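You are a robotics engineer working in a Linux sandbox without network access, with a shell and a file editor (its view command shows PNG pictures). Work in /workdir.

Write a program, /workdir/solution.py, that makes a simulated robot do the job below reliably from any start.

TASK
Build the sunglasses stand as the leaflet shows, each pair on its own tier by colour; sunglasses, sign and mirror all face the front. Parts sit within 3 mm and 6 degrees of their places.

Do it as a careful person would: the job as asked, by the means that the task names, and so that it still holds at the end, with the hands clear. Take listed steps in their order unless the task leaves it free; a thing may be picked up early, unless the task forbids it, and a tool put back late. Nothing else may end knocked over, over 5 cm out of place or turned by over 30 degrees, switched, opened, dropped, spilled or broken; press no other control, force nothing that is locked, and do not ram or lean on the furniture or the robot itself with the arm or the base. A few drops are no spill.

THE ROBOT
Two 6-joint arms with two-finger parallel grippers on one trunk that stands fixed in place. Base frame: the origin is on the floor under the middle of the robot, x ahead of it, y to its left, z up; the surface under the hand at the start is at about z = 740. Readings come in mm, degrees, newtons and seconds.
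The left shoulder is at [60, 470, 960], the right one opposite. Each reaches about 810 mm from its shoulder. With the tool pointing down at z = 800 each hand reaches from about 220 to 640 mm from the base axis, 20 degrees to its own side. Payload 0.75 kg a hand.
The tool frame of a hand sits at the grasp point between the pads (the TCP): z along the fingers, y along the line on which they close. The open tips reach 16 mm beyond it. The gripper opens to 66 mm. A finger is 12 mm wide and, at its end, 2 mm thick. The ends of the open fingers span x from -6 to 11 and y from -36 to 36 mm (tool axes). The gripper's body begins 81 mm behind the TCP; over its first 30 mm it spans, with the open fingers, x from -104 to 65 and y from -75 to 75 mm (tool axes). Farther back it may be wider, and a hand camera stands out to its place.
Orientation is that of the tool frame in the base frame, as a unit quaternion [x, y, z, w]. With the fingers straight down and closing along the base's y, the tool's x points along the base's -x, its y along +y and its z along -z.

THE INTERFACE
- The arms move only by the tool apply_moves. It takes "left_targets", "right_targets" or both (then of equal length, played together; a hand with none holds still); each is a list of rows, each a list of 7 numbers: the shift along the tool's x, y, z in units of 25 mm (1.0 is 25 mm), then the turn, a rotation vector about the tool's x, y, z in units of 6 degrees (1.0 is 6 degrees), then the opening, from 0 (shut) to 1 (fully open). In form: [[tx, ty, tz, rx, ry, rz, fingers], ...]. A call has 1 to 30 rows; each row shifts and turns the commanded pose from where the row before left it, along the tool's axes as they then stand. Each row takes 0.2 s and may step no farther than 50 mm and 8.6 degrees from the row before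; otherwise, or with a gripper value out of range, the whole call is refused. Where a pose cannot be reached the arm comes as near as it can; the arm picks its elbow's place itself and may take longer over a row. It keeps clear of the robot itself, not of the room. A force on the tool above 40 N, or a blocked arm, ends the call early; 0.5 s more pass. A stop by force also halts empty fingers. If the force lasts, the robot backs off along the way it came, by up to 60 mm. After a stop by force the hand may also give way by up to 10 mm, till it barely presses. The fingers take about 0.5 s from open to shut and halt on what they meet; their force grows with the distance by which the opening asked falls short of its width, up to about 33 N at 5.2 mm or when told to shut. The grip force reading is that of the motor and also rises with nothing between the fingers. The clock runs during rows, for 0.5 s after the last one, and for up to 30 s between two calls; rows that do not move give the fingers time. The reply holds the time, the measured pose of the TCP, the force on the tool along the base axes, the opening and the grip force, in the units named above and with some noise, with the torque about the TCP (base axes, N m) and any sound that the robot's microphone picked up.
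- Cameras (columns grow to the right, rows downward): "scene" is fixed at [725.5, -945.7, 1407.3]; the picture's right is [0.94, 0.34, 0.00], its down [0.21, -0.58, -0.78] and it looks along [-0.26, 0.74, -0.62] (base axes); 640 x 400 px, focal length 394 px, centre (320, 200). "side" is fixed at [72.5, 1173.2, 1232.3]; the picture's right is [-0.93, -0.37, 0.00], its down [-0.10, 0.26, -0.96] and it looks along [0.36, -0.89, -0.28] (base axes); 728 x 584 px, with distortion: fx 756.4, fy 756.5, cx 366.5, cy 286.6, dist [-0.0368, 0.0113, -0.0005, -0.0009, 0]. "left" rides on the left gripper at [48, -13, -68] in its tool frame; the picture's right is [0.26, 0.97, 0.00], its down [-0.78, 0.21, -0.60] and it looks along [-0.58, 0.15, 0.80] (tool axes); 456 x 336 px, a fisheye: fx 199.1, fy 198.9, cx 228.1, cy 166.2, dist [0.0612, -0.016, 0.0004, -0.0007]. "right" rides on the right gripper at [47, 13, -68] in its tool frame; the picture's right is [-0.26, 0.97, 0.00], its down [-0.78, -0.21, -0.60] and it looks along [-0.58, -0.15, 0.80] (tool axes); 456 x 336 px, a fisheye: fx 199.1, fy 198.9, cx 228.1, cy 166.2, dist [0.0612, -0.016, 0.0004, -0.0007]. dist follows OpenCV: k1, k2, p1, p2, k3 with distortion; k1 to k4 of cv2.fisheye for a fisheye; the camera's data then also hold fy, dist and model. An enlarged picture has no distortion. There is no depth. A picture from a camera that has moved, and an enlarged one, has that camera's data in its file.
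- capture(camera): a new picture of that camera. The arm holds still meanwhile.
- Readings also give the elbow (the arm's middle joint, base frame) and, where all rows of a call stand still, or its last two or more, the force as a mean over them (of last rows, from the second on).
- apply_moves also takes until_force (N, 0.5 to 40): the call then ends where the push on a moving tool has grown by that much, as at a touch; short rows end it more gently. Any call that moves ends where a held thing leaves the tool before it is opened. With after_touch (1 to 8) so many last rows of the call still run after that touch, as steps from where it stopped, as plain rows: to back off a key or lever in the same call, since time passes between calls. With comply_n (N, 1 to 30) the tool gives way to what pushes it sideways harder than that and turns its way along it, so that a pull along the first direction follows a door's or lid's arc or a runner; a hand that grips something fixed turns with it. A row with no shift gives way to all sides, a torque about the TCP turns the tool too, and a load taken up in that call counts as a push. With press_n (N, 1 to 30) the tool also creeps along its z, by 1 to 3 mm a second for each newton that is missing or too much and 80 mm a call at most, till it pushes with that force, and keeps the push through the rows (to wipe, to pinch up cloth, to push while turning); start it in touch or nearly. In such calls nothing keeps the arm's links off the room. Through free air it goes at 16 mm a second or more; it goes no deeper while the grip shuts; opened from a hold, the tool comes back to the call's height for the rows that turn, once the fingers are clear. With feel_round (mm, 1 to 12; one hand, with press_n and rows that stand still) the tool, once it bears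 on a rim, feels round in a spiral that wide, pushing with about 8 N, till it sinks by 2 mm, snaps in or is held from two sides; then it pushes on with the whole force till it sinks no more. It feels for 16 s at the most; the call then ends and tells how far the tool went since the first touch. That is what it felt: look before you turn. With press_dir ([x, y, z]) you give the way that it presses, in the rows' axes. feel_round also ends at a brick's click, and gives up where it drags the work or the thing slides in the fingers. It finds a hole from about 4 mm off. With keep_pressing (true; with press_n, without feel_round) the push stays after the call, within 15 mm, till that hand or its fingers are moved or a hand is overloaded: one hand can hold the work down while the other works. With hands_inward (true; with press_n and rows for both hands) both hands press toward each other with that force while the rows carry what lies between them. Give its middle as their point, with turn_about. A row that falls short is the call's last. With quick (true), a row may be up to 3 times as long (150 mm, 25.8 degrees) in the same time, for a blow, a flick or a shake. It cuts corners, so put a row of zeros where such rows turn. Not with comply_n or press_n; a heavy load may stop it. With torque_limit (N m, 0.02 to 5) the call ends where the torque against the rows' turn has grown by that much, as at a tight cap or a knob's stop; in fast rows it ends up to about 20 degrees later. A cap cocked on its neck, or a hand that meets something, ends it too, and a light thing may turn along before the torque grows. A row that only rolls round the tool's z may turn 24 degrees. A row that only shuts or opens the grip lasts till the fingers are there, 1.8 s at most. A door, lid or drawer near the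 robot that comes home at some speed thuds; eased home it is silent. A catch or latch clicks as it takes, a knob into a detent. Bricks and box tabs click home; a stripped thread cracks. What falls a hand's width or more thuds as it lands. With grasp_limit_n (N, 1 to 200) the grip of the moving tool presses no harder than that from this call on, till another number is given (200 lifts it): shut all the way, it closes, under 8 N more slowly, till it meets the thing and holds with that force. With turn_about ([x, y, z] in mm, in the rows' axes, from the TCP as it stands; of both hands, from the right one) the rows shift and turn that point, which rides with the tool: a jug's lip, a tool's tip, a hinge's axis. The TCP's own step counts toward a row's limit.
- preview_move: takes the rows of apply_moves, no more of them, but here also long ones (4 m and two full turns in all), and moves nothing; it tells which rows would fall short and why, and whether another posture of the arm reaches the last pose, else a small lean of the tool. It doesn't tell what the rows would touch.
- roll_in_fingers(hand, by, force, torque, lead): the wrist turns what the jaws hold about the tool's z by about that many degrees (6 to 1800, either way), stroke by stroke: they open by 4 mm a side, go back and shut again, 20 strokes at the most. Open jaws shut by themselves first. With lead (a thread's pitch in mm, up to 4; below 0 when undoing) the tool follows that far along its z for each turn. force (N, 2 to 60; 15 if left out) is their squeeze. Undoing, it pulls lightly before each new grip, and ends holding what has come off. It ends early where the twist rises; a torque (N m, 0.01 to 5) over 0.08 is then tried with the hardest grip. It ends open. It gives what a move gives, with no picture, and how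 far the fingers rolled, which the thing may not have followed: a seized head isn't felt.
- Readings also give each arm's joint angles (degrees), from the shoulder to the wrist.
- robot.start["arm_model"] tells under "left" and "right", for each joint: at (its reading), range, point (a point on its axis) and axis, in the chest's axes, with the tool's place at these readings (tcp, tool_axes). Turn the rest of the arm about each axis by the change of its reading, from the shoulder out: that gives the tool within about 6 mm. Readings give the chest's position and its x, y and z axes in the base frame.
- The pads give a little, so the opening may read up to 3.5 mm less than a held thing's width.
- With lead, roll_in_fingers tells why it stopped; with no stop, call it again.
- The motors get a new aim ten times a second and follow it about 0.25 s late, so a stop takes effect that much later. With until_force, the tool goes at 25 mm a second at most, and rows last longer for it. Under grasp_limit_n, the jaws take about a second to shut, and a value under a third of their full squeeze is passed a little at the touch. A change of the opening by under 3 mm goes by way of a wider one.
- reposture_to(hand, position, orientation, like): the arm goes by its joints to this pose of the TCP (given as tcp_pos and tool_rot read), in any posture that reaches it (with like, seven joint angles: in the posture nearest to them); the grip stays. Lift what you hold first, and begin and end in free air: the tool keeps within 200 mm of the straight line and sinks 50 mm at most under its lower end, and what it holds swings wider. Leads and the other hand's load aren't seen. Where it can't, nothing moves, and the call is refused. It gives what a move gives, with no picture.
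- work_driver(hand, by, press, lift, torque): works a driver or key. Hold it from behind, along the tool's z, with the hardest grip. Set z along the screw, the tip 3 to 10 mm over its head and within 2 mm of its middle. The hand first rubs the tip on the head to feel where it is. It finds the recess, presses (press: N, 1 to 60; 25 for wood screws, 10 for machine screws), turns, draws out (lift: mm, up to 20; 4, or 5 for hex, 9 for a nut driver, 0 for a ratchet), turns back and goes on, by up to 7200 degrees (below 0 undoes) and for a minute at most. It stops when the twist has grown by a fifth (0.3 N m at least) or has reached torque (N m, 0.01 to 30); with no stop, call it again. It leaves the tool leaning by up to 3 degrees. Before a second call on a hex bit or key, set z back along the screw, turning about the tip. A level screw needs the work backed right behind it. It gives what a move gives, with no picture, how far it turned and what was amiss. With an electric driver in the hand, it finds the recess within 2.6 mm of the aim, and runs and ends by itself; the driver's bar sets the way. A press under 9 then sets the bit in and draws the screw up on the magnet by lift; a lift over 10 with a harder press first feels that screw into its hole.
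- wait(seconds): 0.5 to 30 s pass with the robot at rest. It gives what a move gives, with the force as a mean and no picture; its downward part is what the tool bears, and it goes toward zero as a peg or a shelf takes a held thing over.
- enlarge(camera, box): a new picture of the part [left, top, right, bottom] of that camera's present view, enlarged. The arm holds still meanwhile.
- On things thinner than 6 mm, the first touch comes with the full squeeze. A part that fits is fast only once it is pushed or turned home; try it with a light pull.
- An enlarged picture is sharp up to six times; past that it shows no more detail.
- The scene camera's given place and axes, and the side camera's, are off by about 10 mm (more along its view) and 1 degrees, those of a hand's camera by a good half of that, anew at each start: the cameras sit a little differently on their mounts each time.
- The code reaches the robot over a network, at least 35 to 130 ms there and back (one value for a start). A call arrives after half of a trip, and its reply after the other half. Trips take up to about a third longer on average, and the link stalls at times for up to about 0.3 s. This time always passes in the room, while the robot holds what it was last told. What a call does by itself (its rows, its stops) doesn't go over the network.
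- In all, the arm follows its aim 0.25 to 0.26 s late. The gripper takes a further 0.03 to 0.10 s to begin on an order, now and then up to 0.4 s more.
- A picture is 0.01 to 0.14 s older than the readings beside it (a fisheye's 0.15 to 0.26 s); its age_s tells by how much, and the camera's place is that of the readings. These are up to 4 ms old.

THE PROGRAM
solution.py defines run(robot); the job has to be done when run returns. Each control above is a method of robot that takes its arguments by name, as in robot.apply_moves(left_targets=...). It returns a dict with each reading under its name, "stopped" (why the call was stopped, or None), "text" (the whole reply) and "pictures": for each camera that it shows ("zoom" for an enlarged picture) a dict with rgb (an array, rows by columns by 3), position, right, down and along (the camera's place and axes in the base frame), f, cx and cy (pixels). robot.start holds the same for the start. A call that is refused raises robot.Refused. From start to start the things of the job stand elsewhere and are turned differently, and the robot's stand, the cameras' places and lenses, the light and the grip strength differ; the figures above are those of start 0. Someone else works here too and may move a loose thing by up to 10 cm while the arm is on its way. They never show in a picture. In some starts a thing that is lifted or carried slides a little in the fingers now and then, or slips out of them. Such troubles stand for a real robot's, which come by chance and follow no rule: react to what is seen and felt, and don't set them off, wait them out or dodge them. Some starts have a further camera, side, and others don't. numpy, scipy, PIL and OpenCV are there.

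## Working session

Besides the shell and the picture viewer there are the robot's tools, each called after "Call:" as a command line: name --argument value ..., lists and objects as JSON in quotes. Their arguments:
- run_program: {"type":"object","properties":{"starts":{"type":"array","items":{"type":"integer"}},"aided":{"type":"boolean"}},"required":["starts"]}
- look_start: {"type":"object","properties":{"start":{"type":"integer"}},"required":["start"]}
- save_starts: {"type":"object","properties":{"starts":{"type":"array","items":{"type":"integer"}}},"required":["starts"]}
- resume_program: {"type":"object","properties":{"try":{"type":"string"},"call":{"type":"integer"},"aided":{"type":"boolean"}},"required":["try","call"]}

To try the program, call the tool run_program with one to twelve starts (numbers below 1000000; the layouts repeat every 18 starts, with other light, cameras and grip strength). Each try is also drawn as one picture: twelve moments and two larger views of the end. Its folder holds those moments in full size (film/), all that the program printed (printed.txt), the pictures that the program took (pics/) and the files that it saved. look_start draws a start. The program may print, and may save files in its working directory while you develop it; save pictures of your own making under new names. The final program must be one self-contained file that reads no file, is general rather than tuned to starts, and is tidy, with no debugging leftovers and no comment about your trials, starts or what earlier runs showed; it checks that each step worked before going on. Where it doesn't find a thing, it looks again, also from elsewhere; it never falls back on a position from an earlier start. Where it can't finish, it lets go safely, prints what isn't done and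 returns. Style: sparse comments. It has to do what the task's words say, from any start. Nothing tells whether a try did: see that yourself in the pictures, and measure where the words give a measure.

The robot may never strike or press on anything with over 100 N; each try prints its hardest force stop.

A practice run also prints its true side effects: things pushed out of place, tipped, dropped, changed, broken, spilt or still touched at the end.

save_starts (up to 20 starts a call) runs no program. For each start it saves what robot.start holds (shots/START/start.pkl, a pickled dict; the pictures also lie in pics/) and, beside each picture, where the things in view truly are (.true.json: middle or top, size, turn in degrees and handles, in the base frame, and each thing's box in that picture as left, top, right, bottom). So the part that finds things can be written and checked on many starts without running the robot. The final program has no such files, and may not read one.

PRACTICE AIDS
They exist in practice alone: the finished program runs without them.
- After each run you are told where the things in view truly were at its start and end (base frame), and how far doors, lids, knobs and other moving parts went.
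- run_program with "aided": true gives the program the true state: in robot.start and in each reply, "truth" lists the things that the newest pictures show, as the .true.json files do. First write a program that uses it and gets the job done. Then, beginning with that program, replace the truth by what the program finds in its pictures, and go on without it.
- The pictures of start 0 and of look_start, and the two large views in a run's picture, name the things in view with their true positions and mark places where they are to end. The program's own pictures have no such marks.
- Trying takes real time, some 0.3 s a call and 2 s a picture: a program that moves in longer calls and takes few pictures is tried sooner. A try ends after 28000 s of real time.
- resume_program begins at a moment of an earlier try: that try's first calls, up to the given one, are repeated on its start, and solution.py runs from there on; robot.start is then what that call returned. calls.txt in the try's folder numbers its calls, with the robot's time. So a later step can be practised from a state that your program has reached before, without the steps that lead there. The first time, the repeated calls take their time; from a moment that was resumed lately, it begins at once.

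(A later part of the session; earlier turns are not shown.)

View /workdir/v/z.png

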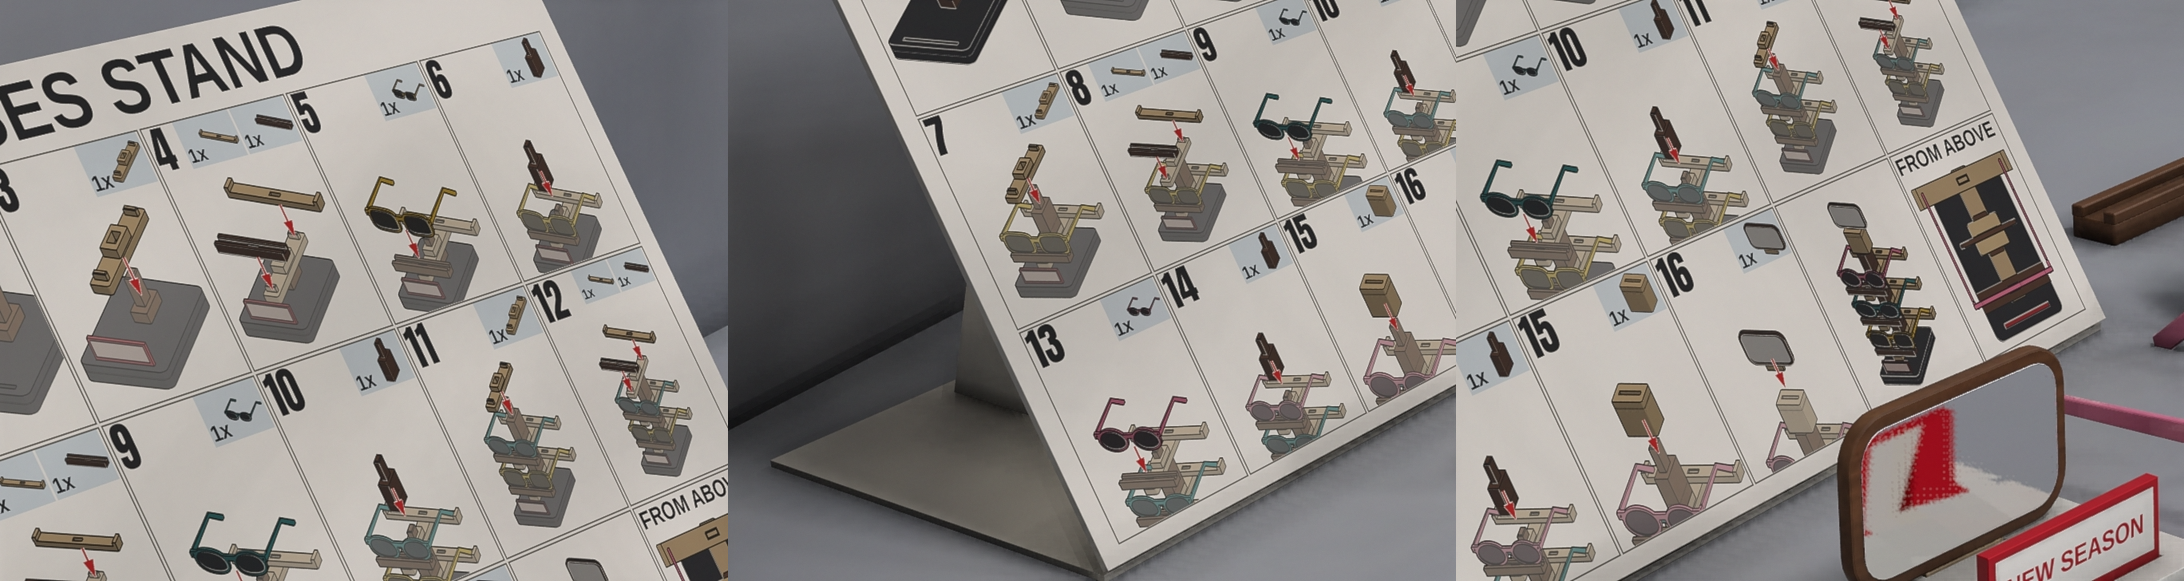

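View /workdir/v/sc0.png

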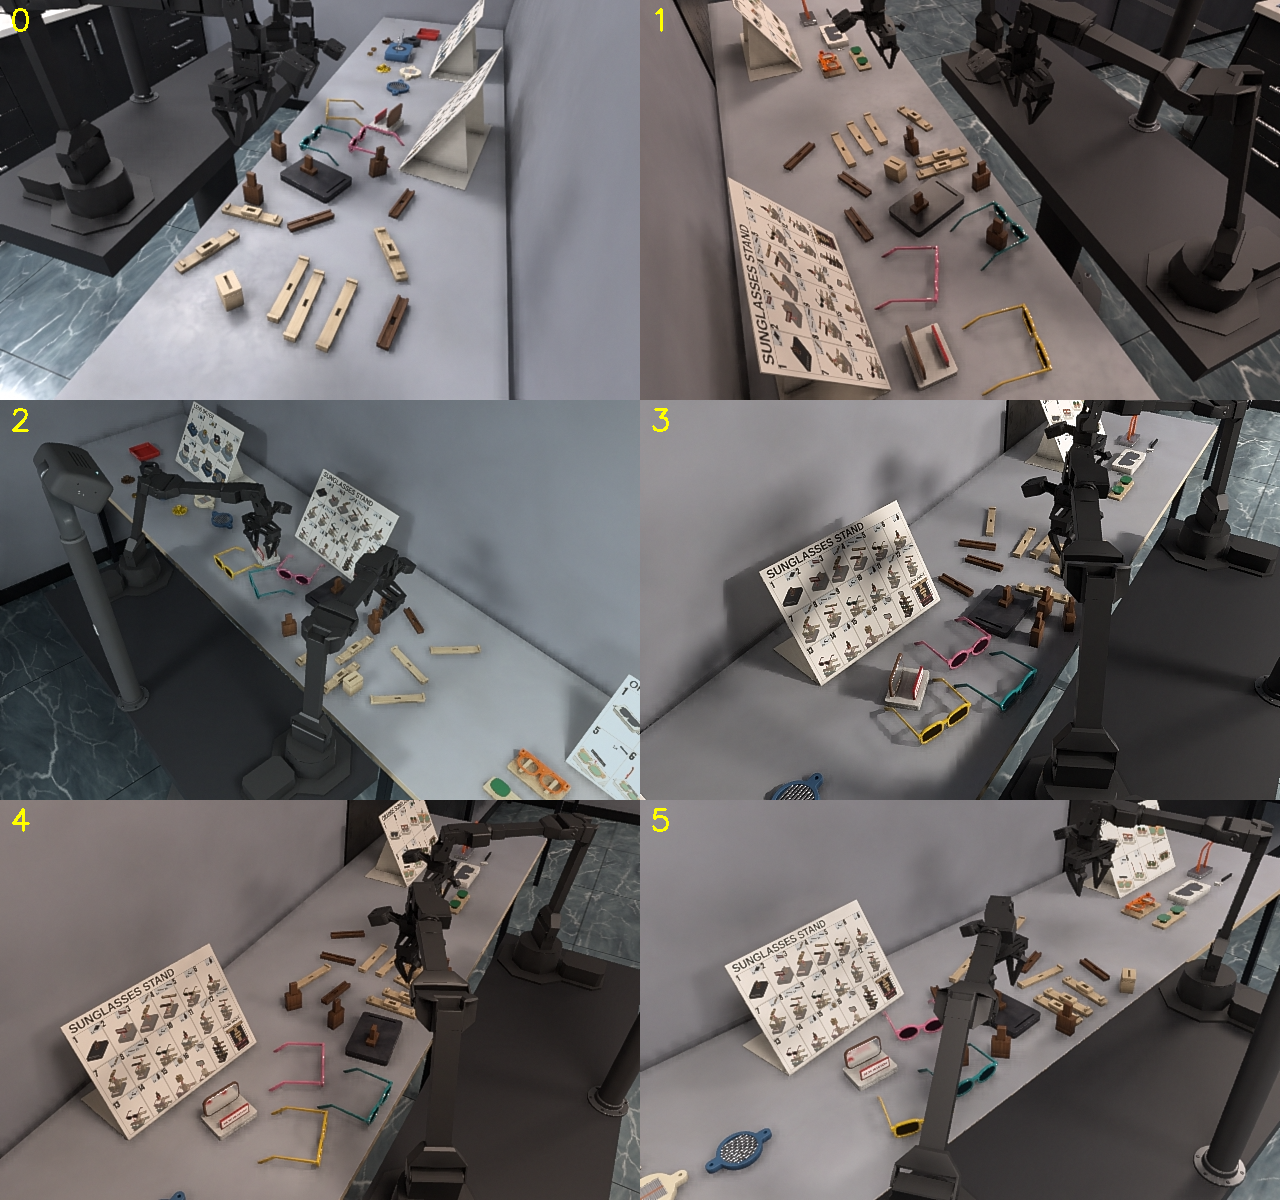

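View /workdir/v/sc1.png

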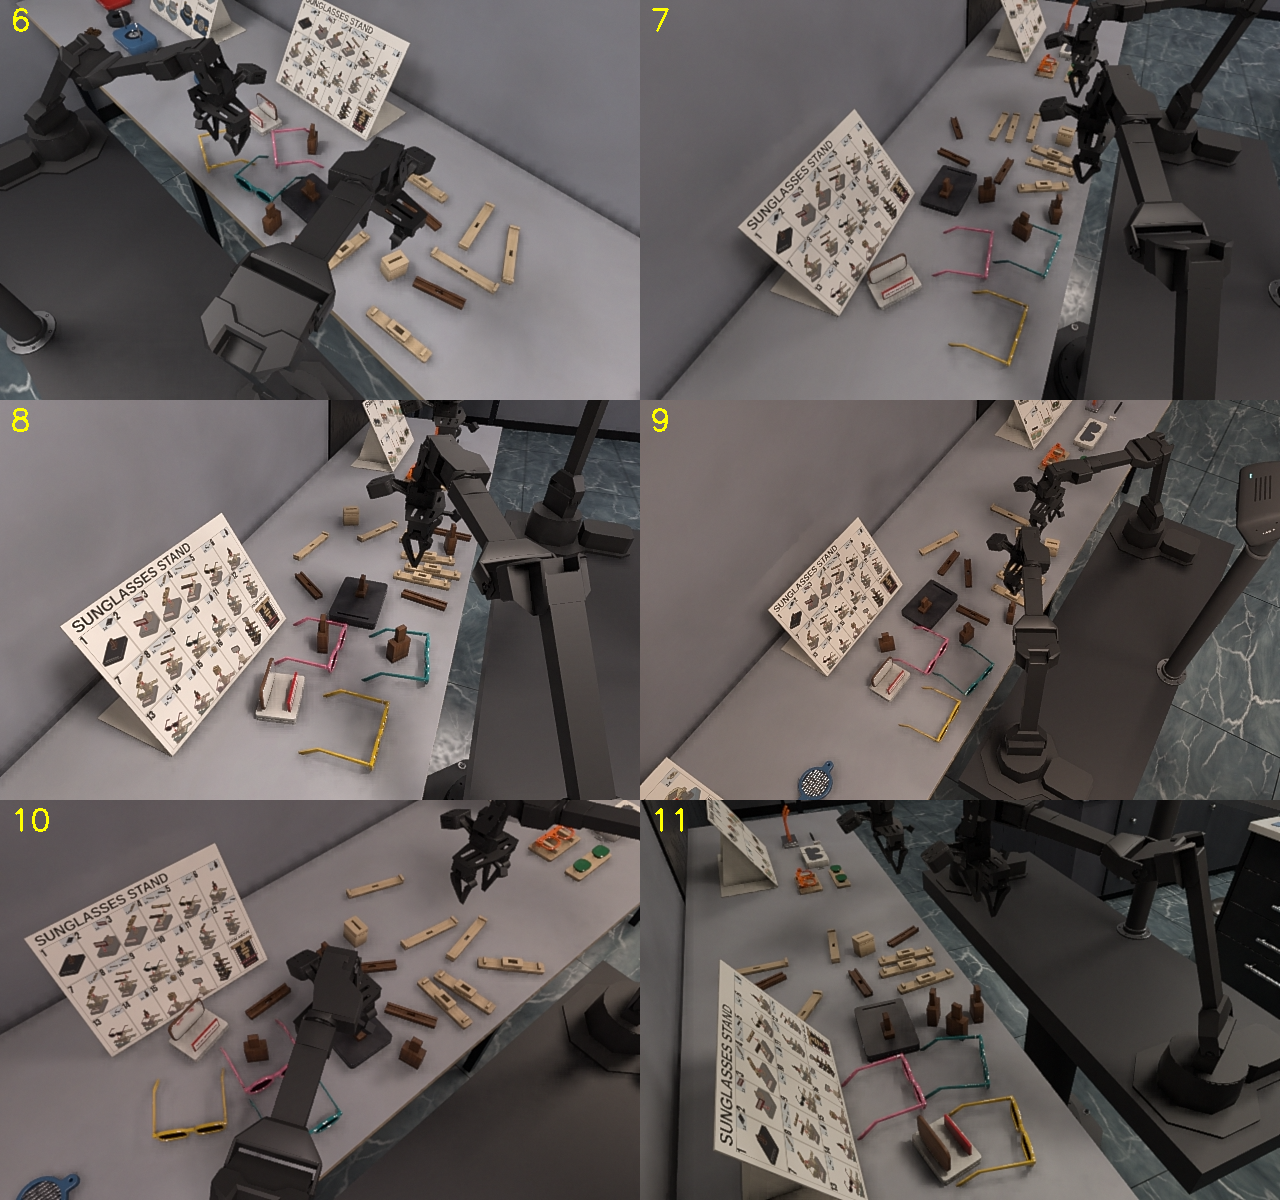

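View /workdir/v/sc2.png

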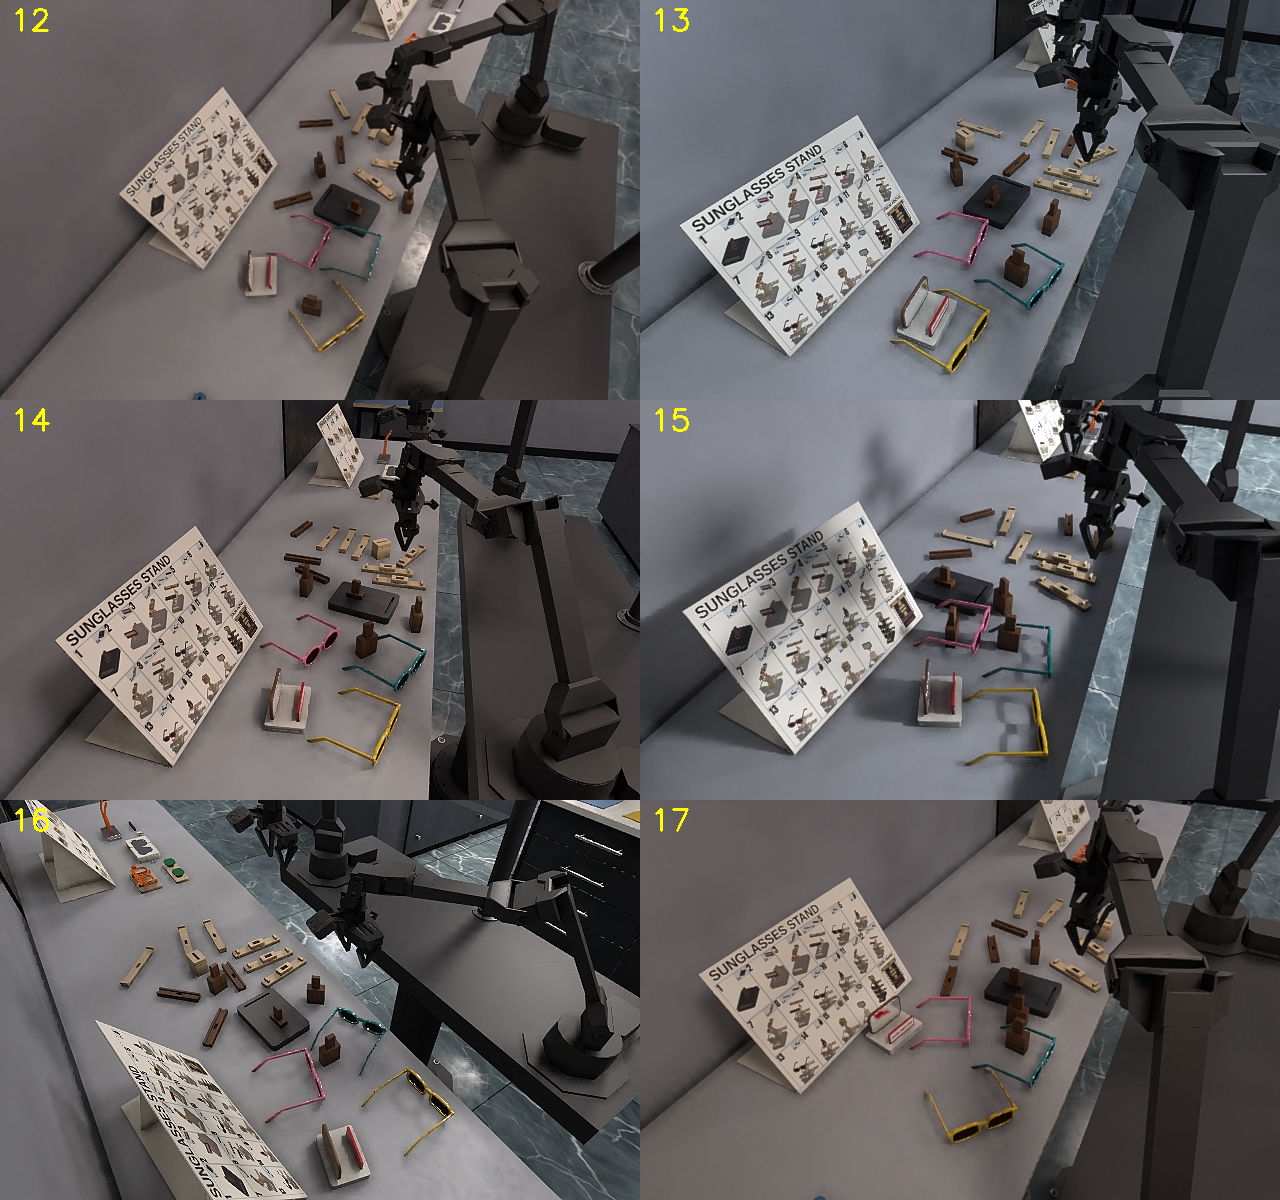

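```bash
cd /workdir; python3 -c "
import pickle,json,glob,collections
import numpy as np
allp=collections.defaultdict(list)
for i in range(18):
    seen={}
    for f in glob.glob(f'shots/{i}/pics/*.true.json'):
        for t in json.load(open(f))['things']:
            seen[(t['name'],tuple(t['centre']))]=t
    print(i,len(seen))
    for k,t in sorted(seen.items()):
        allp[t['name']].append((i,t['centre'],t['size'],t['yaw'],t['tilt']))
for n,v in allp.items():
    print(n,set(tuple(x[2]) for x in v))
    c=np.array([x[1] for x in v]);print('  ',c.min(0),c.max(0))
for n in ['stand plinth','show sunglasses']:
    for x in allp[n]: print(x[0],x[1],x[2],x[3])
for n in ['stand post','tier beam','grooved bar','temple bar']:
    print(n,[(x[0],int(x[1][0]),int(x[1][1]),int(x[3])) for x in allp[n]])
"; cat runs/002_start0/calls.txt
```

```text
0 16
1 16
2 16
3 16
4 16
5 16
6 16
7 16
8 16
9 16
10 16
11 16
12 16
13 16
14 16
15 16
16 16
17 16
grooved bar {(120.0, 24.0, 15.0)}
   [ 319. -543.  747.] [740.  80. 747.]
show sunglasses {(143.0, 6.0, 44.0), (143.0, 6.0, 47.0), (143.0, 6.0, 43.0)}
   [263.  37. 761.] [548. 454. 763.]
stand plinth {(120.0, 172.0, 74.0)}
   [ 375. -144.  777.] [631. 121. 777.]
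stand post {(24.0, 48.0, 92.0)}
   [ 281. -448.  786.] [643. 345. 786.]
temple bar {(166.0, 24.0, 17.0)}
   [ 424. -534.  748.] [ 756. -130.  748.]
tier beam {(28.0, 158.0, 24.0)}
   [ 299. -543.  752.] [726. -58. 752.]
0 [432.0, -114.0, 777.0] [120.0, 172.0, 74.0] 70.0
1 [457.0, -35.0, 777.0] [120.0, 172.0, 74.0] -68.0
2 [575.0, 31.0, 777.0] [120.0, 172.0, 74.0] -87.0
3 [459.0, -16.0, 777.0] [120.0, 172.0, 74.0] 180.0
4 [375.0, -9.0, 777.0] [120.0, 172.0, 74.0] 8.0
5 [452.0, -144.0, 777.0] [120.0, 172.0, 74.0] -87.0
6 [466.0, -90.0, 777.0] [120.0, 172.0, 74.0] -1.0
7 [631.0, -99.0, 777.0] [120.0, 172.0, 74.0] 0.0
8 [494.0, -95.0, 777.0] [120.0, 172.0, 74.0] -176.0
9 [577.0, 121.0, 777.0] [120.0, 172.0, 74.0] -5.0
10 [446.0, -86.0, 777.0] [120.0, 172.0, 74.0] 87.0
11 [499.0, 5.0, 777.0] [120.0, 172.0, 74.0] -5.0
12 [438.0, 26.0, 777.0] [120.0, 172.0, 74.0] 86.0
13 [494.0, -28.0, 777.0] [120.0, 172.0, 74.0] -2.0
14 [432.0, -35.0, 777.0] [120.0, 172.0, 74.0] -100.0
15 [611.0, -65.0, 777.0] [120.0, 172.0, 74.0] -93.0
16 [522.0, -60.0, 777.0] [120.0, 172.0, 74.0] 6.0
17 [435.0, -120.0, 777.0] [120.0, 172.0, 74.0] -89.0
0 [337.0, 263.0, 762.0] [143.0, 6.0, 44.0] -73.0
0 [348.0, 71.0, 761.0] [143.0, 6.0, 43.0] -99.0
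0 [490.0, 115.0, 763.0] [143.0, 6.0, 47.0] -97.0
1 [293.0, 115.0, 761.0] [143.0, 6.0, 43.0] -82.0
1 [395.0, 404.0, 762.0] [143.0, 6.0, 44.0] -99.0
1 [519.0, 185.0, 763.0] [143.0, 6.0, 47.0] -113.0
2 [351.0, 404.0, 762.0] [143.0, 6.0, 44.0] -92.0
2 [377.0, 244.0, 761.0] [143.0, 6.0, 43.0] -110.0
2 [521.0, 191.0, 763.0] [143.0, 6.0, 47.0] -65.0
3 [286.0, 226.0, 761.0] [143.0, 6.0, 43.0] -98.0
3 [378.0, 393.0, 762.0] [143.0, 6.0, 44.0] -109.0
3 [444.0, 180.0, 763.0] [143.0, 6.0, 47.0] -107.0
4 [263.0, 210.0, 761.0] [143.0, 6.0, 43.0] -91.0
4 [334.0, 369.0, 762.0] [143.0, 6.0, 44.0] -70.0
4 [442.0, 168.0, 763.0] [143.0, 6.0, 47.0] -62.0
5 [301.0, 279.0, 762.0] [143.0, 6.0, 44.0] -112.0
5 [314.0, 106.0, 761.0] [143.0, 6.0, 43.0] -93.0
5 [548.0, 73.0, 763.0] [143.0, 6.0, 47.0] -110.0
6 [346.0, 261.0, 762.0] [143.0, 6.0, 44.0] -113.0
6 [368.0, 54.0, 761.0] [143.0, 6.0, 43.0] -80.0
6 [505.0, 133.0, 763.0] [143.0, 6.0, 47.0] -124.0
7 [290.0, 37.0, 761.0] [143.0, 6.0, 43.0] -95.0
7 [316.0, 268.0, 762.0] [143.0, 6.0, 44.0] -91.0
7 [441.0, 94.0, 763.0] [143.0, 6.0, 47.0] -78.0
8 [290.0, 56.0, 761.0] [143.0, 6.0, 43.0] -80.0
8 [334.0, 280.0, 762.0] [143.0, 6.0, 44.0] -87.0
8 [482.0, 100.0, 763.0] [143.0, 6.0, 47.0] -86.0
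9 [289.0, 288.0, 761.0] [143.0, 6.0, 43.0] -101.0
9 [298.0, 454.0, 762.0] [143.0, 6.0, 44.0] -87.0
9 [444.0, 289.0, 763.0] [143.0, 6.0, 47.0] -89.0
10 [307.0, 133.0, 761.0] [143.0, 6.0, 43.0] -98.0
10 [446.0, 115.0, 763.0] [143.0, 6.0, 47.0] -98.0
10 [459.0, 312.0, 762.0] [143.0, 6.0, 44.0] -119.0
11 [344.0, 205.0, 761.0] [143.0, 6.0, 43.0] -109.0
11 [358.0, 385.0, 762.0] [143.0, 6.0, 44.0] -103.0
11 [499.0, 196.0, 763.0] [143.0, 6.0, 47.0] -90.0
12 [299.0, 370.0, 762.0] [143.0, 6.0, 44.0] -118.0
12 [303.0, 149.0, 761.0] [143.0, 6.0, 43.0] -83.0
12 [449.0, 186.0, 763.0] [143.0, 6.0, 47.0] -90.0
13 [281.0, 193.0, 761.0] [143.0, 6.0, 43.0] -102.0
13 [359.0, 379.0, 762.0] [143.0, 6.0, 44.0] -94.0
13 [460.0, 150.0, 763.0] [143.0, 6.0, 47.0] -81.0
14 [290.0, 219.0, 761.0] [143.0, 6.0, 43.0] -115.0
14 [322.0, 400.0, 762.0] [143.0, 6.0, 44.0] -104.0
14 [499.0, 191.0, 763.0] [143.0, 6.0, 47.0] -114.0
15 [302.0, 249.0, 762.0] [143.0, 6.0, 44.0] -66.0
15 [332.0, 66.0, 761.0] [143.0, 6.0, 43.0] -75.0
15 [488.0, 62.0, 763.0] [143.0, 6.0, 47.0] -84.0
16 [344.0, 86.0, 761.0] [143.0, 6.0, 43.0] -66.0
16 [350.0, 336.0, 762.0] [143.0, 6.0, 44.0] -89.0
16 [535.0, 155.0, 763.0] [143.0, 6.0, 47.0] -106.0
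17 [304.0, 90.0, 761.0] [143.0, 6.0, 43.0] -92.0
17 [350.0, 282.0, 762.0] [143.0, 6.0, 44.0] -128.0
17 [500.0, 53.0, 763.0] [143.0, 6.0, 47.0] -64.0
stand post [(0, 287, -41, -117), (0, 311, -253, 85), (0, 586, -17, 136), (1, 292, -48, 99), (1, 347, 148, 27), (1, 414, -270, 14), (2, 343, -11, -112), (2, 516, -126, 3), (2, 576, -183, 165), (3, 285, -65, 30), (3, 331, 33, -171), (3, 358, -73, 174), (4, 302, -363, -68), (4, 499, -14, 167), (4, 643, -19, -37), (5, 292, -211, 94), (5, 349, -20, 127), (5, 399, 79, 148), (6, 325, -186, 43), (6, 334, -66, -79), (6, 605, 79, -52), (7, 315, -115, -159), (7, 386, -18, -110), (7, 518, -110, -57), (8, 315, -448, -160), (8, 356, 51, -37), (8, 525, 82, 18), (9, 318, 22, -161), (9, 404, 168, -15), (9, 607, 331, 134), (10, 300, -138, -74), (10, 519, 113, 148), (10, 609, -156, 87), (11, 284, 45, -11), (11, 352, 82, 33), (11, 382, 14, -33), (12, 281, -66, 25), (12, 393, 345, 103), (12, 578, -75, -132), (13, 337, 1, 174), (13, 348, 187, -98), (13, 637, -60, 47), (14, 289, 28, 11), (14, 397, 158, -44), (14, 602, -53, -6), (15, 423, 63, 99), (15, 478, -54, -124), (15, 543, 94, -166), (16, 389, -57, -131), (16, 471, 125, 88), (16, 592, -247, -75), (17, 376, 57, -95), (17, 407, -14, 93), (17, 463, -272, -157)]
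tier beam [(0, 299, -452, 156), (0, 334, -310, -89), (0, 685, -315, -149), (1, 346, -204, -92), (1, 352, -417, 19), (1, 362, -155, -90), (2, 345, -270, -86), (2, 355, -136, -88), (2, 458, -213, -88), (3, 351, -256, -102), (3, 378, -432, -46), (3, 396, -148, -82), (4, 357, -282, -105), (4, 361, -215, -92), (4, 387, -160, -88), (5, 361, -391, -98), (5, 361, -264, -91), (5, 362, -313, -90), (6, 349, -471, -176), (6, 411, -246, -91), (6, 726, -235, 1), (7, 371, -382, -100), (7, 372, -220, 117), (7, 373, -322, -91), (8, 343, -309, 92), (8, 362, -255, -90), (8, 367, -373, -84), (9, 353, -58, -92), (9, 362, -171, -90), (9, 366, -119, -93), (10, 322, -506, 133), (10, 344, -360, -82), (10, 354, -302, -93), (11, 347, -132, 95), (11, 357, -265, -92), (11, 371, -212, -90), (12, 343, -377, 168), (12, 364, -203, -80), (12, 400, -105, -109), (13, 324, -364, 151), (13, 358, -234, -86), (13, 362, -163, -86), (14, 321, -335, -25), (14, 347, -163, -89), (14, 389, -223, -88), (15, 359, -171, 65), (15, 372, -266, -93), (15, 398, -317, -90), (16, 403, -201, -79), (16, 416, -348, -90), (16, 416, -272, -90), (17, 322, -379, 59), (17, 339, -250, 69), (17, 412, -543, -14)]
grooved bar [(0, 480, -278, 46), (0, 678, -131, 77), (0, 727, -490, -98), (1, 611, -197, -65), (1, 639, -50, 102), (1, 728, -383, -138), (2, 422, -77, 8), (2, 681, -124, 33), (2, 710, -245, -112), (3, 611, -187, -175), (3, 627, -50, 169), (3, 679, -264, 18), (4, 562, -137, -100), (4, 640, -299, -172), (4, 678, -448, -144), (5, 406, -506, 164), (5, 573, -402, 106), (5, 630, -65, -27), (6, 491, -472, 106), (6, 582, -186, -89), (6, 644, -300, -96), (7, 505, -247, -95), (7, 680, -246, 167), (7, 732, -401, 123), (8, 319, -543, 175), (8, 339, -169, -8), (8, 648, -117, 142), (9, 432, 80, 1), (9, 535, -68, -57), (9, 619, -71, 90), (10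, 378, -217, -151), (10, 535, -242, 57), (10, 617, 12, -88), (11, 329, -371, 29), (11, 507, -197, -83), (11, 740, -292, -159), (12, 557, -194, 118), (12, 600, 65, 46), (12, 689, -271, -149), (13, 412, -381, -86), (13, 518, -211, -97), (13, 688, -167, -4), (14, 608, -142, 155), (14, 661, -223, 178), (14, 722, -433, -105), (15, 425, -529, 103), (15, 690, -220, 32), (15, 707, -465, -126), (16, 536, -265, -92), (16, 659, -118, 45), (16, 696, -281, 134), (17, 585, -259, -58), (17, 587, -379, -8), (17, 625, -72, 108)]
temple bar [(0, 511, -484, -90), (0, 555, -509, 90), (0, 623, -507, -94), (1, 485, -416, -87), (1, 543, -392, -83), (1, 603, -357, -85), (2, 424, -443, 143), (2, 549, -373, -99), (2, 715, -427, -38), (3, 500, -380, -90), (3, 557, -356, -81), (3, 712, -411, -64), (4, 478, -367, -96), (4, 539, -361, -93), (4, 668, -163, 75), (5, 498, -359, 81), (5, 700, -233, 110), (5, 756, -525, -71), (6, 581, -475, -82), (6, 703, -526, 26), (6, 715, -421, 10), (7, 474, -511, -86), (7, 545, -482, -84), (7, 593, -470, -90), (8, 453, -523, 86), (8, 551, -475, -120), (8, 719, -310, 79), (9, 433, -279, 123), (9, 538, -395, -2), (9, 698, -133, -114), (10, 449, -490, -79), (10, 522, -430, -99), (10, 733, -438, 72), (11, 533, -406, -98), (11, 666, -130, 54), (11, 750, -377, -3), (12, 485, -370, -90), (12, 549, -370, -88), (12, 658, -405, -45), (13, 468, -372, -81), (13, 543, -406, -89), (13, 709, -346, 177), (14, 491, -351, -96), (14, 544, -389, -93), (14, 613, -386, -99), (15, 522, -339, -88), (15, 607, -469, -81), (15, 677, -318, 1), (16, 503, -469, -96), (16, 591, -487, 78), (16, 750, -461, -135), (17, 506, -525, 87), (17, 612, -534, -76), (17, 689, -247, 106)]
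1 0.1 s enlarge
2 0.1 s enlarge
3 0.2 s enlarge
4 0.3 s enlarge
5 0.4 s enlarge
6 0.5 s enlarge
7 0.5 s enlarge
8 0.6 s enlarge
9 0.7 s enlarge
10 0.8 s enlarge
```

View /workdir/runs/002_start0/film.png

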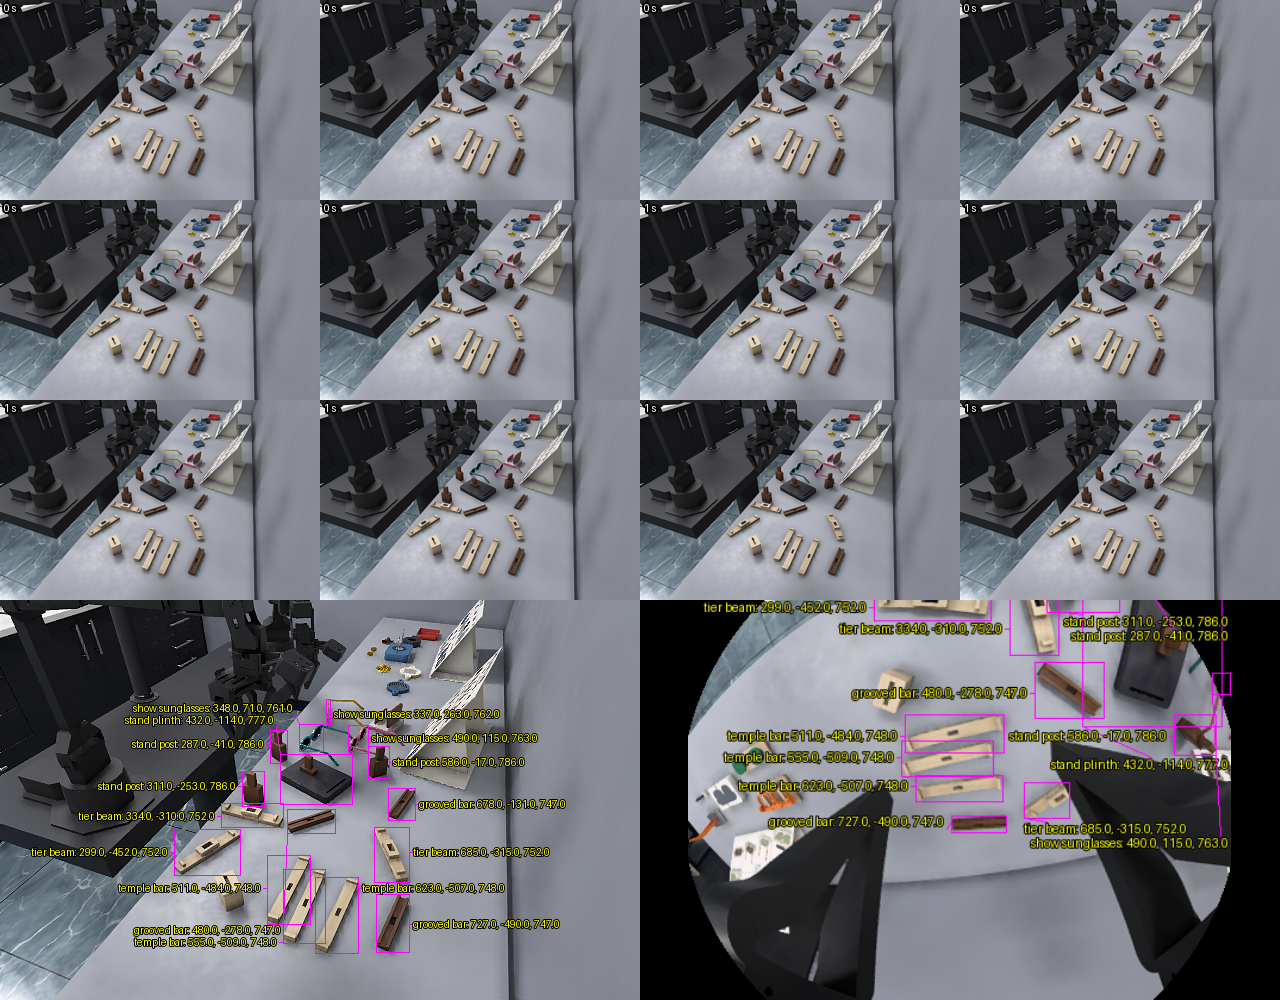

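```bash
cd /workdir; cat > solution.py <<'E'
import time, os, numpy as np
def run(robot):
    print(os.getcwd(), os.listdir('.'), os.cpu_count())
    def mv(rows,**k):
        t=time.time()
        r=robot.apply_moves(right_targets=rows,**k)
        print(round(time.time()-t,2),r['time_s'],r['right_tcp_pos'],r['right_tool_rot'],r['right_joint angles'],r['right_force'],r['stopped'],list(r['pictures']))
        return r
    z=[0,0,0,0,0,0,1]
    r=mv([z]); print(r['text']); print(r.keys())
    mv([z])
    for i in range(8): mv([[0.04,0,0,0,0,0,1]])
    for i in range(8): mv([[-0.04,0,0,0,0,0,1]])
    mv([[0,0,1,0,0,0,1]]*6)
    for i in range(4): mv([[0,0,-0.08,0,0,0,1]])
    for i in range(4): mv([[0,0.08,0,0,0,0,1]])
    for i in range(4): mv([[0,-0.08,0,0,0,0,1]])
    t=time.time(); r=robot.capture(camera='right'); print(time.time()-t,r['text'],r.keys())
    for box in ([128,68,328,268],[0,0,228,168],[114,0,342,168],[0,0,456,336],[190,100,266,156]):
        t=time.time(); r=robot.enlarge(camera='right',box=box); print(time.time()-t,r['text'],{k:(v if k!='rgb' else v.shape) for k,v in r['pictures']['zoom'].items()})
    t=time.time(); r=robot.wait(seconds=0.5); print(time.time()-t,r['text'])
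    t=time.time(); r=robot.preview_move(right_targets=[[-16,0,0,0,0,0,1]]); print(time.time()-t,r)
E
```

```text
(no output)
```

Call:
run_program --starts '[0]'

```text
start 0: the program ran to its end; ended at 26 s after 39 calls; force stops 0; side effects: none; picture: runs/003_start0/film.png
truly, at the start (base frame, mm): stand plinth middle [432.0, -114.0, 777.0], turned 70.0 degrees; tier beam middle [685.0, -315.0, 752.0], turned -149.0 degrees; grooved bar middle [727.0, -490.0, 747.0], turned -98.0 degrees; temple bar middle [511.0, -484.0, 748.0], turned -90.0 degrees; show sunglasses middle [337.0, 263.0, 762.0], turned -73.0 degrees; stand post middle [311.0, -253.0, 786.0], turned 85.0 degrees; tier beam middle [334.0, -310.0, 752.0], turned -89.0 degrees; grooved bar middle [480.0, -278.0, 747.0], turned 46.0 degrees; temple bar middle [555.0, -509.0, 748.0], turned 90.0 degrees; show sunglasses middle [348.0, 71.0, 761.0], turned -99.0 degrees; stand post middle [287.0, -41.0, 786.0], turned -117.0 degrees; tier beam middle [299.0, -452.0, 752.0], turned 156.0 degrees; grooved bar middle [678.0, -131.0, 747.0], turned 77.0 degrees; temple bar middle [623.0, -507.0, 748.0], turned -94.0 degrees; show sunglasses middle [490.0, 115.0, 763.0], turned -97.0 degrees; stand post middle [586.0, -17.0, 786.0], turned 136.0 degrees
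truly, at the end (base frame, mm): stand plinth middle [432.0, -114.0, 777.0], turned 70.0 degrees; tier beam middle [685.0, -315.0, 752.0], turned -149.0 degrees; grooved bar middle [727.0, -490.0, 747.0], turned -98.0 degrees; temple bar middle [511.0, -484.0, 748.0], turned -90.0 degrees; show sunglasses middle [337.0, 263.0, 762.0], turned -73.0 degrees; stand post middle [311.0, -253.0, 786.0], turned 85.0 degrees; tier beam middle [334.0, -310.0, 752.0], turned -89.0 degrees; grooved bar middle [480.0, -278.0, 747.0], turned 46.0 degrees; temple bar middle [555.0, -509.0, 748.0], turned 90.0 degrees; show sunglasses middle [348.0, 71.0, 761.0], turned -99.0 degrees; stand post middle [287.0, -41.0, 786.0], turned -117.0 degrees; tier beam middle [299.0, -452.0, 752.0], turned 156.0 degrees; grooved bar middle [678.0, -131.0, 747.0], turned 77.0 degrees; temple bar middle [623.0, -507.0, 748.0], turned -94.0 degrees; show sunglasses middle [490.0, 115.0, 763.0], turned -97.0 degrees; stand post middle [586.0, -17.0, 786.0], turned 136.0 degrees
.4, 'cx': 228.1, 'cy': 223.0, 'age_s': 0.178, 'rgb': (456, 456, 3)}
0.683610200881958 1.06 times; it has an f, cx and cy of its own {'position': array([ 369.1, -408.8,  988.2]), 'right': array([ 0.2567,  0.9665, -0.0019]), 'down': array([ 0.7841, -0.2071,  0.585 ]), 'along': array([ 0.565 , -0.1516, -0.8111]), 'f': 211.2, 'cx': 452.6, 'cy': 452.6, 'age_s': 0.181, 'rgb': (456, 456, 3)}
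0.6411583423614502 1.39 times; it has an f, cx and cy of its own {'position': array([ 369.1, -408.8,  988.3]), 'right': array([ 0.2567,  0.9665, -0.0019]), 'down': array([ 0.7841, -0.2071,  0.585 ]), 'along': array([ 0.565 , -0.1516, -0.811 ]), 'f': 275.9, 'cx': 228.1, 'cy': 392.9, 'age_s': 0.161, 'rgb': (456, 456, 3)}
0.723128080368042 0.53 times; it has an f, cx and cy of its own {'position': array([ 369.1, -408.8,  988.3]), 'right': array([ 0.2567,  0.9665, -0.0019]), 'down': array([ 0.7841, -0.2071,  0.585 ]), 'along': array([ 0.565 , -0.1516, -0.811 ]), 'f': 106.3, 'cx': 227.8, 'cy': 227.8, 'age_s': 0.164, 'rgb': (456, 456, 3)}
0.5754563808441162 5.76 times; it has an f, cx and cy of its own {'position': array([ 369.1, -408.8,  988.3]), 'right': array([ 0.2567,  0.9665, -0.0019]), 'down': array([ 0.7841, -0.2071,  0.5851]), 'along': array([ 0.565 , -0.1516, -0.811 ]), 'f': 1146.5, 'cx': 228.6, 'cy': 455.8, 'age_s': 0.178, 'rgb': (456, 456, 3)}
0.5232412815093994 time_s: 26.3
left_tcp_pos: [351.2, -1.3, 957.0]
left_tool_rot: [0.004, 1.0, 0.009, -0.004]
left_force: [1.4, -1.6, 0.0]
left_mean force: [1.23, -2.23, 0.34]
left_ft_torque: [0.03, 0.07, 0.01]
left_grip_width: 66.1
left_grasp_force: 0.1
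left_joint angles: [58.3, 47.1, 0.0, 36.0, -0.1, 98.0, 57.9]
left_elbow: [198.3, 250.0, 1120.2]
right_tcp_pos: [416.2, -420.6, 919.9]
right_tool_rot: [0.0, 1.0, 0.001, -0.007]
right_force: [-0.1, 0.3, -0.5]
right_mean force: [-0.22, 0.08, -0.93]
right_ft_torque: [0.02, -0.04, -0.05]
right_grip_width: 66.3
right_grasp_force: 0.0
right_joint angles: [7.8, 6.4, 0.0, 109.6, 0.2, 64.8, 7.7]
right_elbow: [148.1, -456.3, 1249.7]
chest position: [-0.1, 0.0, 960.0]
chest axes: [[1.0, 0.0, 0.0], [0.0, 1.0, 0.0], [0.0, 0.0, 1.0]]
0.2363746166229248 {'stopped': None, 'text': 'right hand would fall short: row 1 (row 1: the arm is stretched; short by 178.0 mm and 0.0 degrees; no clear posture reaches the last pose from here)', 'right hand would fall short': 'row 1 (row 1: the arm is stretched; short by 178.0 mm and 0.0 degrees; no clear posture reaches the last pose from here)', 'pictures': {}}
```

```bash
cd /workdir; cat runs/003*/printed.txt; ls runs/003*/pics | wc -l
```

```text
/workdir/runs/003_start0 ['.link', 'solution.py', 'printed.txt', 'pics'] 2
0.44 0.8 [418.3, -421.6, 1063.2] [-0.001, 1.0, 0.002, -0.007] [7.6, 0.9, 0.0, 88.4, 0.3, 91.5, 7.4] [-1.6, -0.6, -0.6] None []
time_s: 0.8
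left_tcp_pos: [351.5, -1.5, 956.7]
left_tool_rot: [0.003, 1.0, 0.009, -0.005]
left_force: [5.0, -7.6, 1.4]
left_mean force: [3.81, -5.96, 1.9]
left_ft_torque: [0.11, 0.11, 0.01]
left_grip_width: 66.1
left_grasp_force: 0.1
left_joint angles: [58.3, 47.3, 0.0, 35.7, 0.0, 98.2, 57.9]
left_elbow: [196.9, 246.1, 1117.8]
right_tcp_pos: [418.3, -421.6, 1063.2]
right_tool_rot: [-0.001, 1.0, 0.002, -0.007]
right_force: [-1.6, -0.6, -0.6]
right_mean force: [-1.12, -0.09, -0.36]
right_ft_torque: [-0.05, -0.1, 0.0]
right_grip_width: 66.3
right_grasp_force: 0.0
right_joint angles: [7.6, 0.9, 0.0, 88.4, 0.3, 91.5, 7.4]
right_elbow: [122.5, -462.7, 1258.6]
right joints allow a turn about the tool's z of: [160.0, -180.0]
chest position: [-0.1, 0.0, 960.0]
chest axes: [[1.0, 0.0, 0.0], [0.0, 1.0, 0.0], [0.0, 0.0, 1.0]]
dict_keys(['stopped', 'text', 'time_s', 'left_tcp_pos', 'left_tool_rot', 'left_force', 'left_mean force', 'left_ft_torque', 'left_grip_width', 'left_grasp_force', 'left_joint angles', 'left_elbow', 'right_tcp_pos', 'right_tool_rot', 'right_force', 'right_mean force', 'right_ft_torque', 'right_grip_width', 'right_grasp_force', 'right_joint angles', 'right_elbow', "right joints allow a turn about the tool's z of", 'chest position', 'chest axes', 'pictures'])
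0.43 1.5 [418.3, -421.6, 1063.3] [-0.001, 1.0, 0.002, -0.007] [7.6, 0.9, 0.0, 88.4, 0.3, 91.5, 7.4] [-1.7, 0.9, -1.3] None []
0.47 2.3 [418.4, -421.9, 1063.3] [-0.001, 1.0, 0.002, -0.007] [7.5, 0.9, 0.0, 88.4, 0.3, 91.5, 7.4] [0.7, 0.3, -0.3] None []
0.46 3.1 [418.3, -421.9, 1063.2] [-0.001, 1.0, 0.002, -0.007] [7.5, 0.9, 0.0, 88.4, 0.3, 91.5, 7.4] [3.3, 0.8, 0.7] None []
0.49 3.9 [417.3, -421.8, 1061.8] [-0.001, 1.0, 0.001, -0.009] [7.5, 0.8, 0.0, 88.6, 0.3, 91.5, 7.4] [4.8, 1.0, 0.1] None []
0.46 4.6 [416.3, -422.0, 1060.7] [-0.001, 1.0, 0.001, -0.011] [7.5, 0.8, 0.0, 88.9, 0.3, 91.5, 7.4] [5.5, 0.6, 2.5] None []
0.5 5.4 [415.3, -421.8, 1060.5] [-0.001, 1.0, 0.001, -0.011] [7.6, 0.7, 0.0, 89.1, 0.3, 91.5, 7.5] [6.1, 1.0, 2.3] None []
1.04 6.2 [414.2, -421.8, 1060.1] [-0.001, 1.0, 0.001, -0.012] [7.6, 0.6, 0.0, 89.4, 0.3, 91.5, 7.5] [5.8, 1.8, 2.0] None []
0.45 6.9 [413.4, -421.8, 1059.9] [-0.001, 1.0, 0.001, -0.012] [7.6, 0.4, 0.0, 89.6, 0.3, 91.4, 7.5] [6.2, 1.2, 2.6] None []
0.45 7.7 [412.3, -421.9, 1060.0] [-0.001, 1.0, 0.001, -0.012] [7.6, 0.2, 0.0, 89.9, 0.3, 91.4, 7.5] [7.2, -0.2, 2.8] None []
0.44 8.5 [412.2, -422.0, 1060.0] [-0.001, 1.0, 0.001, -0.012] [7.6, 0.2, 0.0, 89.9, 0.3, 91.3, 7.5] [6.6, 0.2, 3.1] None []
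0.51 9.2 [412.2, -421.9, 1060.0] [-0.001, 1.0, 0.001, -0.012] [7.6, 0.2, 0.0, 89.9, 0.3, 91.3, 7.5] [1.6, 0.0, -0.5] None []
0.57 10.0 [412.3, -421.9, 1060.1] [-0.001, 1.0, 0.001, -0.012] [7.6, 0.2, 0.0, 89.9, 0.3, 91.3, 7.5] [-1.1, -0.5, -1.5] None []
0.61 10.8 [412.4, -421.9, 1060.3] [-0.001, 1.0, 0.001, -0.011] [7.6, 0.2, 0.0, 89.9, 0.2, 91.3, 7.5] [-1.4, -0.3, -1.4] None []
0.92 11.6 [413.4, -421.9, 1061.5] [-0.001, 1.0, 0.001, -0.009] [7.6, 0.2, 0.0, 89.6, 0.2, 91.3, 7.5] [-3.0, -1.4, -1.9] None []
0.54 12.3 [414.4, -421.6, 1062.8] [-0.001, 1.0, 0.001, -0.007] [7.6, 0.2, 0.0, 89.3, 0.2, 91.3, 7.5] [-3.6, -0.8, -2.6] None []
0.53 13.1 [414.6, -421.6, 1063.1] [-0.001, 1.0, 0.001, -0.006] [7.6, 0.2, 0.0, 89.3, 0.2, 91.3, 7.5] [-4.6, -0.4, -2.4] None []
0.48 13.8 [416.4, -421.3, 1063.6] [-0.001, 1.0, 0.002, -0.005] [7.6, 0.4, 0.0, 88.8, 0.2, 91.3, 7.5] [-5.7, 0.3, -2.4] None []
0.99 15.6 [418.0, -420.6, 919.5] [-0.001, 1.0, 0.002, -0.002] [7.7, 6.4, 0.0, 109.7, 0.3, 64.0, 7.5] [0.7, 0.6, 1.5] None []
0.56 16.4 [417.9, -420.5, 918.7] [-0.001, 1.0, 0.002, -0.001] [7.7, 6.4, 0.0, 109.9, 0.3, 63.8, 7.5] [-0.3, 0.5, 0.9] None []
1.06 17.1 [417.7, -420.5, 918.7] [-0.001, 1.0, 0.002, -0.002] [7.7, 6.5, 0.0, 109.9, 0.3, 63.9, 7.5] [0.1, -0.8, 0.1] None []
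0.55 17.9 [416.7, -421.0, 918.6] [-0.001, 1.0, 0.002, -0.004] [7.7, 6.5, 0.0, 109.9, 0.3, 64.2, 7.5] [-0.6, 0.0, -0.7] None []
0.64 18.7 [415.1, -421.4, 918.5] [-0.001, 1.0, 0.001, -0.009] [7.7, 6.5, 0.0, 109.8, 0.3, 64.7, 7.5] [-2.4, 0.3, -2.0] None []
0.44 19.4 [415.0, -420.9, 918.8] [0.0, 1.0, 0.001, -0.009] [7.7, 6.4, 0.0, 109.8, 0.3, 64.8, 7.5] [-2.3, -0.8, -1.8] None []
0.48 20.2 [415.0, -419.3, 919.2] [0.0, 1.0, 0.001, -0.009] [8.0, 6.4, 0.0, 109.8, 0.3, 64.8, 7.8] [-2.7, -0.6, -2.0] None []
0.5 21.0 [414.6, -416.5, 919.4] [-0.001, 1.0, 0.001, -0.008] [8.4, 6.4, 0.0, 109.7, 0.3, 64.8, 8.2] [-1.2, -0.8, -1.9] None []
0.47 21.8 [415.0, -415.0, 919.8] [-0.001, 1.0, 0.001, -0.008] [8.7, 6.4, 0.0, 109.7, 0.3, 64.8, 8.4] [-2.7, 0.0, -2.0] None []
0.97 22.5 [415.1, -415.0, 919.9] [-0.001, 1.0, 0.001, -0.008] [8.7, 6.4, 0.0, 109.7, 0.2, 64.8, 8.4] [-2.0, -0.7, -0.8] None []
0.47 23.3 [415.1, -416.9, 920.0] [0.0, 1.0, 0.001, -0.008] [8.4, 6.4, 0.0, 109.6, 0.2, 64.8, 8.2] [-0.4, 0.0, -0.7] None []
0.58 24.1 [415.6, -418.9, 919.9] [0.0, 1.0, 0.001, -0.007] [8.1, 6.4, 0.0, 109.6, 0.2, 64.8, 7.9] [-1.2, 0.6, -0.8] None []
0.47 24.8 [416.1, -420.1, 919.8] [0.0, 1.0, 0.001, -0.007] [7.8, 6.4, 0.0, 109.6, 0.2, 64.8, 7.7] [-1.1, 0.5, -0.6] None []
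1.2349812984466553 taken dict_keys(['stopped', 'text', 'taken', 'pictures'])
0.8195352554321289 1.95 times; it has an f, cx and cy of its own {'position': array([ 369.1, -408.7,  988.2]), 'right': array([ 0.2566,  0.9665, -0.0019]), 'down': array([ 0.7842, -0.207 ,  0.585 ]), 'along': array([ 0.565 , -0.1515, -0.8111]), 'f': 387.4, 'cx': 228.1, 'cy': 223.0, 'age_s': 0.178, 'rgb': (456, 456, 3)}
0.683610200881958 1.06 times; it has an f, cx and cy of its own {'position': array([ 369.1, -408.8,  988.2]), 'right': array([ 0.2567,  0.9665, -0.0019]), 'down': array([ 0.7841, -0.2071,  0.585 ]), 'along': array([ 0.565 , -0.1516, -0.8111]), 'f': 211.2, 'cx': 452.6, 'cy': 452.6, 'age_s': 0.181, 'rgb': (456, 456, 3)}
0.6411583423614502 1.39 times; it has an f, cx and cy of its own {'position': array([ 369.1, -408.8,  988.3]), 'right': array([ 0.2567,  0.9665, -0.0019]), 'down': array([ 0.7841, -0.2071,  0.585 ]), 'along': array([ 0.565 , -0.1516, -0.811 ]), 'f': 275.9, 'cx': 228.1, 'cy': 392.9, 'age_s': 0.161, 'rgb': (456, 456, 3)}
0.723128080368042 0.53 times; it has an f, cx and cy of its own {'position': array([ 369.1, -408.8,  988.3]), 'right': array([ 0.2567,  0.9665, -0.0019]), 'down': array([ 0.7841, -0.2071,  0.585 ]), 'along': array([ 0.565 , -0.1516, -0.811 ]), 'f': 106.3, 'cx': 227.8, 'cy': 227.8, 'age_s': 0.164, 'rgb': (456, 456, 3)}
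0.5754563808441162 5.76 times; it has an f, cx and cy of its own {'position': array([ 369.1, -408.8,  988.3]), 'right': array([ 0.2567,  0.9665, -0.0019]), 'down': array([ 0.7841, -0.2071,  0.5851]), 'along': array([ 0.565 , -0.1516, -0.811 ]), 'f': 1146.5, 'cx': 228.6, 'cy': 455.8, 'age_s': 0.178, 'rgb': (456, 456, 3)}
0.5232412815093994 time_s: 26.3
left_tcp_pos: [351.2, -1.3, 957.0]
left_tool_rot: [0.004, 1.0, 0.009, -0.004]
left_force: [1.4, -1.6, 0.0]
left_mean force: [1.23, -2.23, 0.34]
left_ft_torque: [0.03, 0.07, 0.01]
left_grip_width: 66.1
left_grasp_force: 0.1
left_joint angles: [58.3, 47.1, 0.0, 36.0, -0.1, 98.0, 57.9]
left_elbow: [198.3, 250.0, 1120.2]
right_tcp_pos: [416.2, -420.6, 919.9]
right_tool_rot: [0.0, 1.0, 0.001, -0.007]
right_force: [-0.1, 0.3, -0.5]
right_mean force: [-0.22, 0.08, -0.93]
right_ft_torque: [0.02, -0.04, -0.05]
right_grip_width: 66.3
right_grasp_force: 0.0
right_joint angles: [7.8, 6.4, 0.0, 109.6, 0.2, 64.8, 7.7]
right_elbow: [148.1, -456.3, 1249.7]
chest position: [-0.1, 0.0, 960.0]
chest axes: [[1.0, 0.0, 0.0], [0.0, 1.0, 0.0], [0.0, 0.0, 1.0]]
0.2363746166229248 {'stopped': None, 'text': 'right hand would fall short: row 1 (row 1: the arm is stretched; short by 178.0 mm and 0.0 degrees; no clear posture reaches the last pose from here)', 'right hand would fall short': 'row 1 (row 1: the arm is stretched; short by 178.0 mm and 0.0 degrees; no clear posture reaches the last pose from here)', 'pictures': {}}
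20
```

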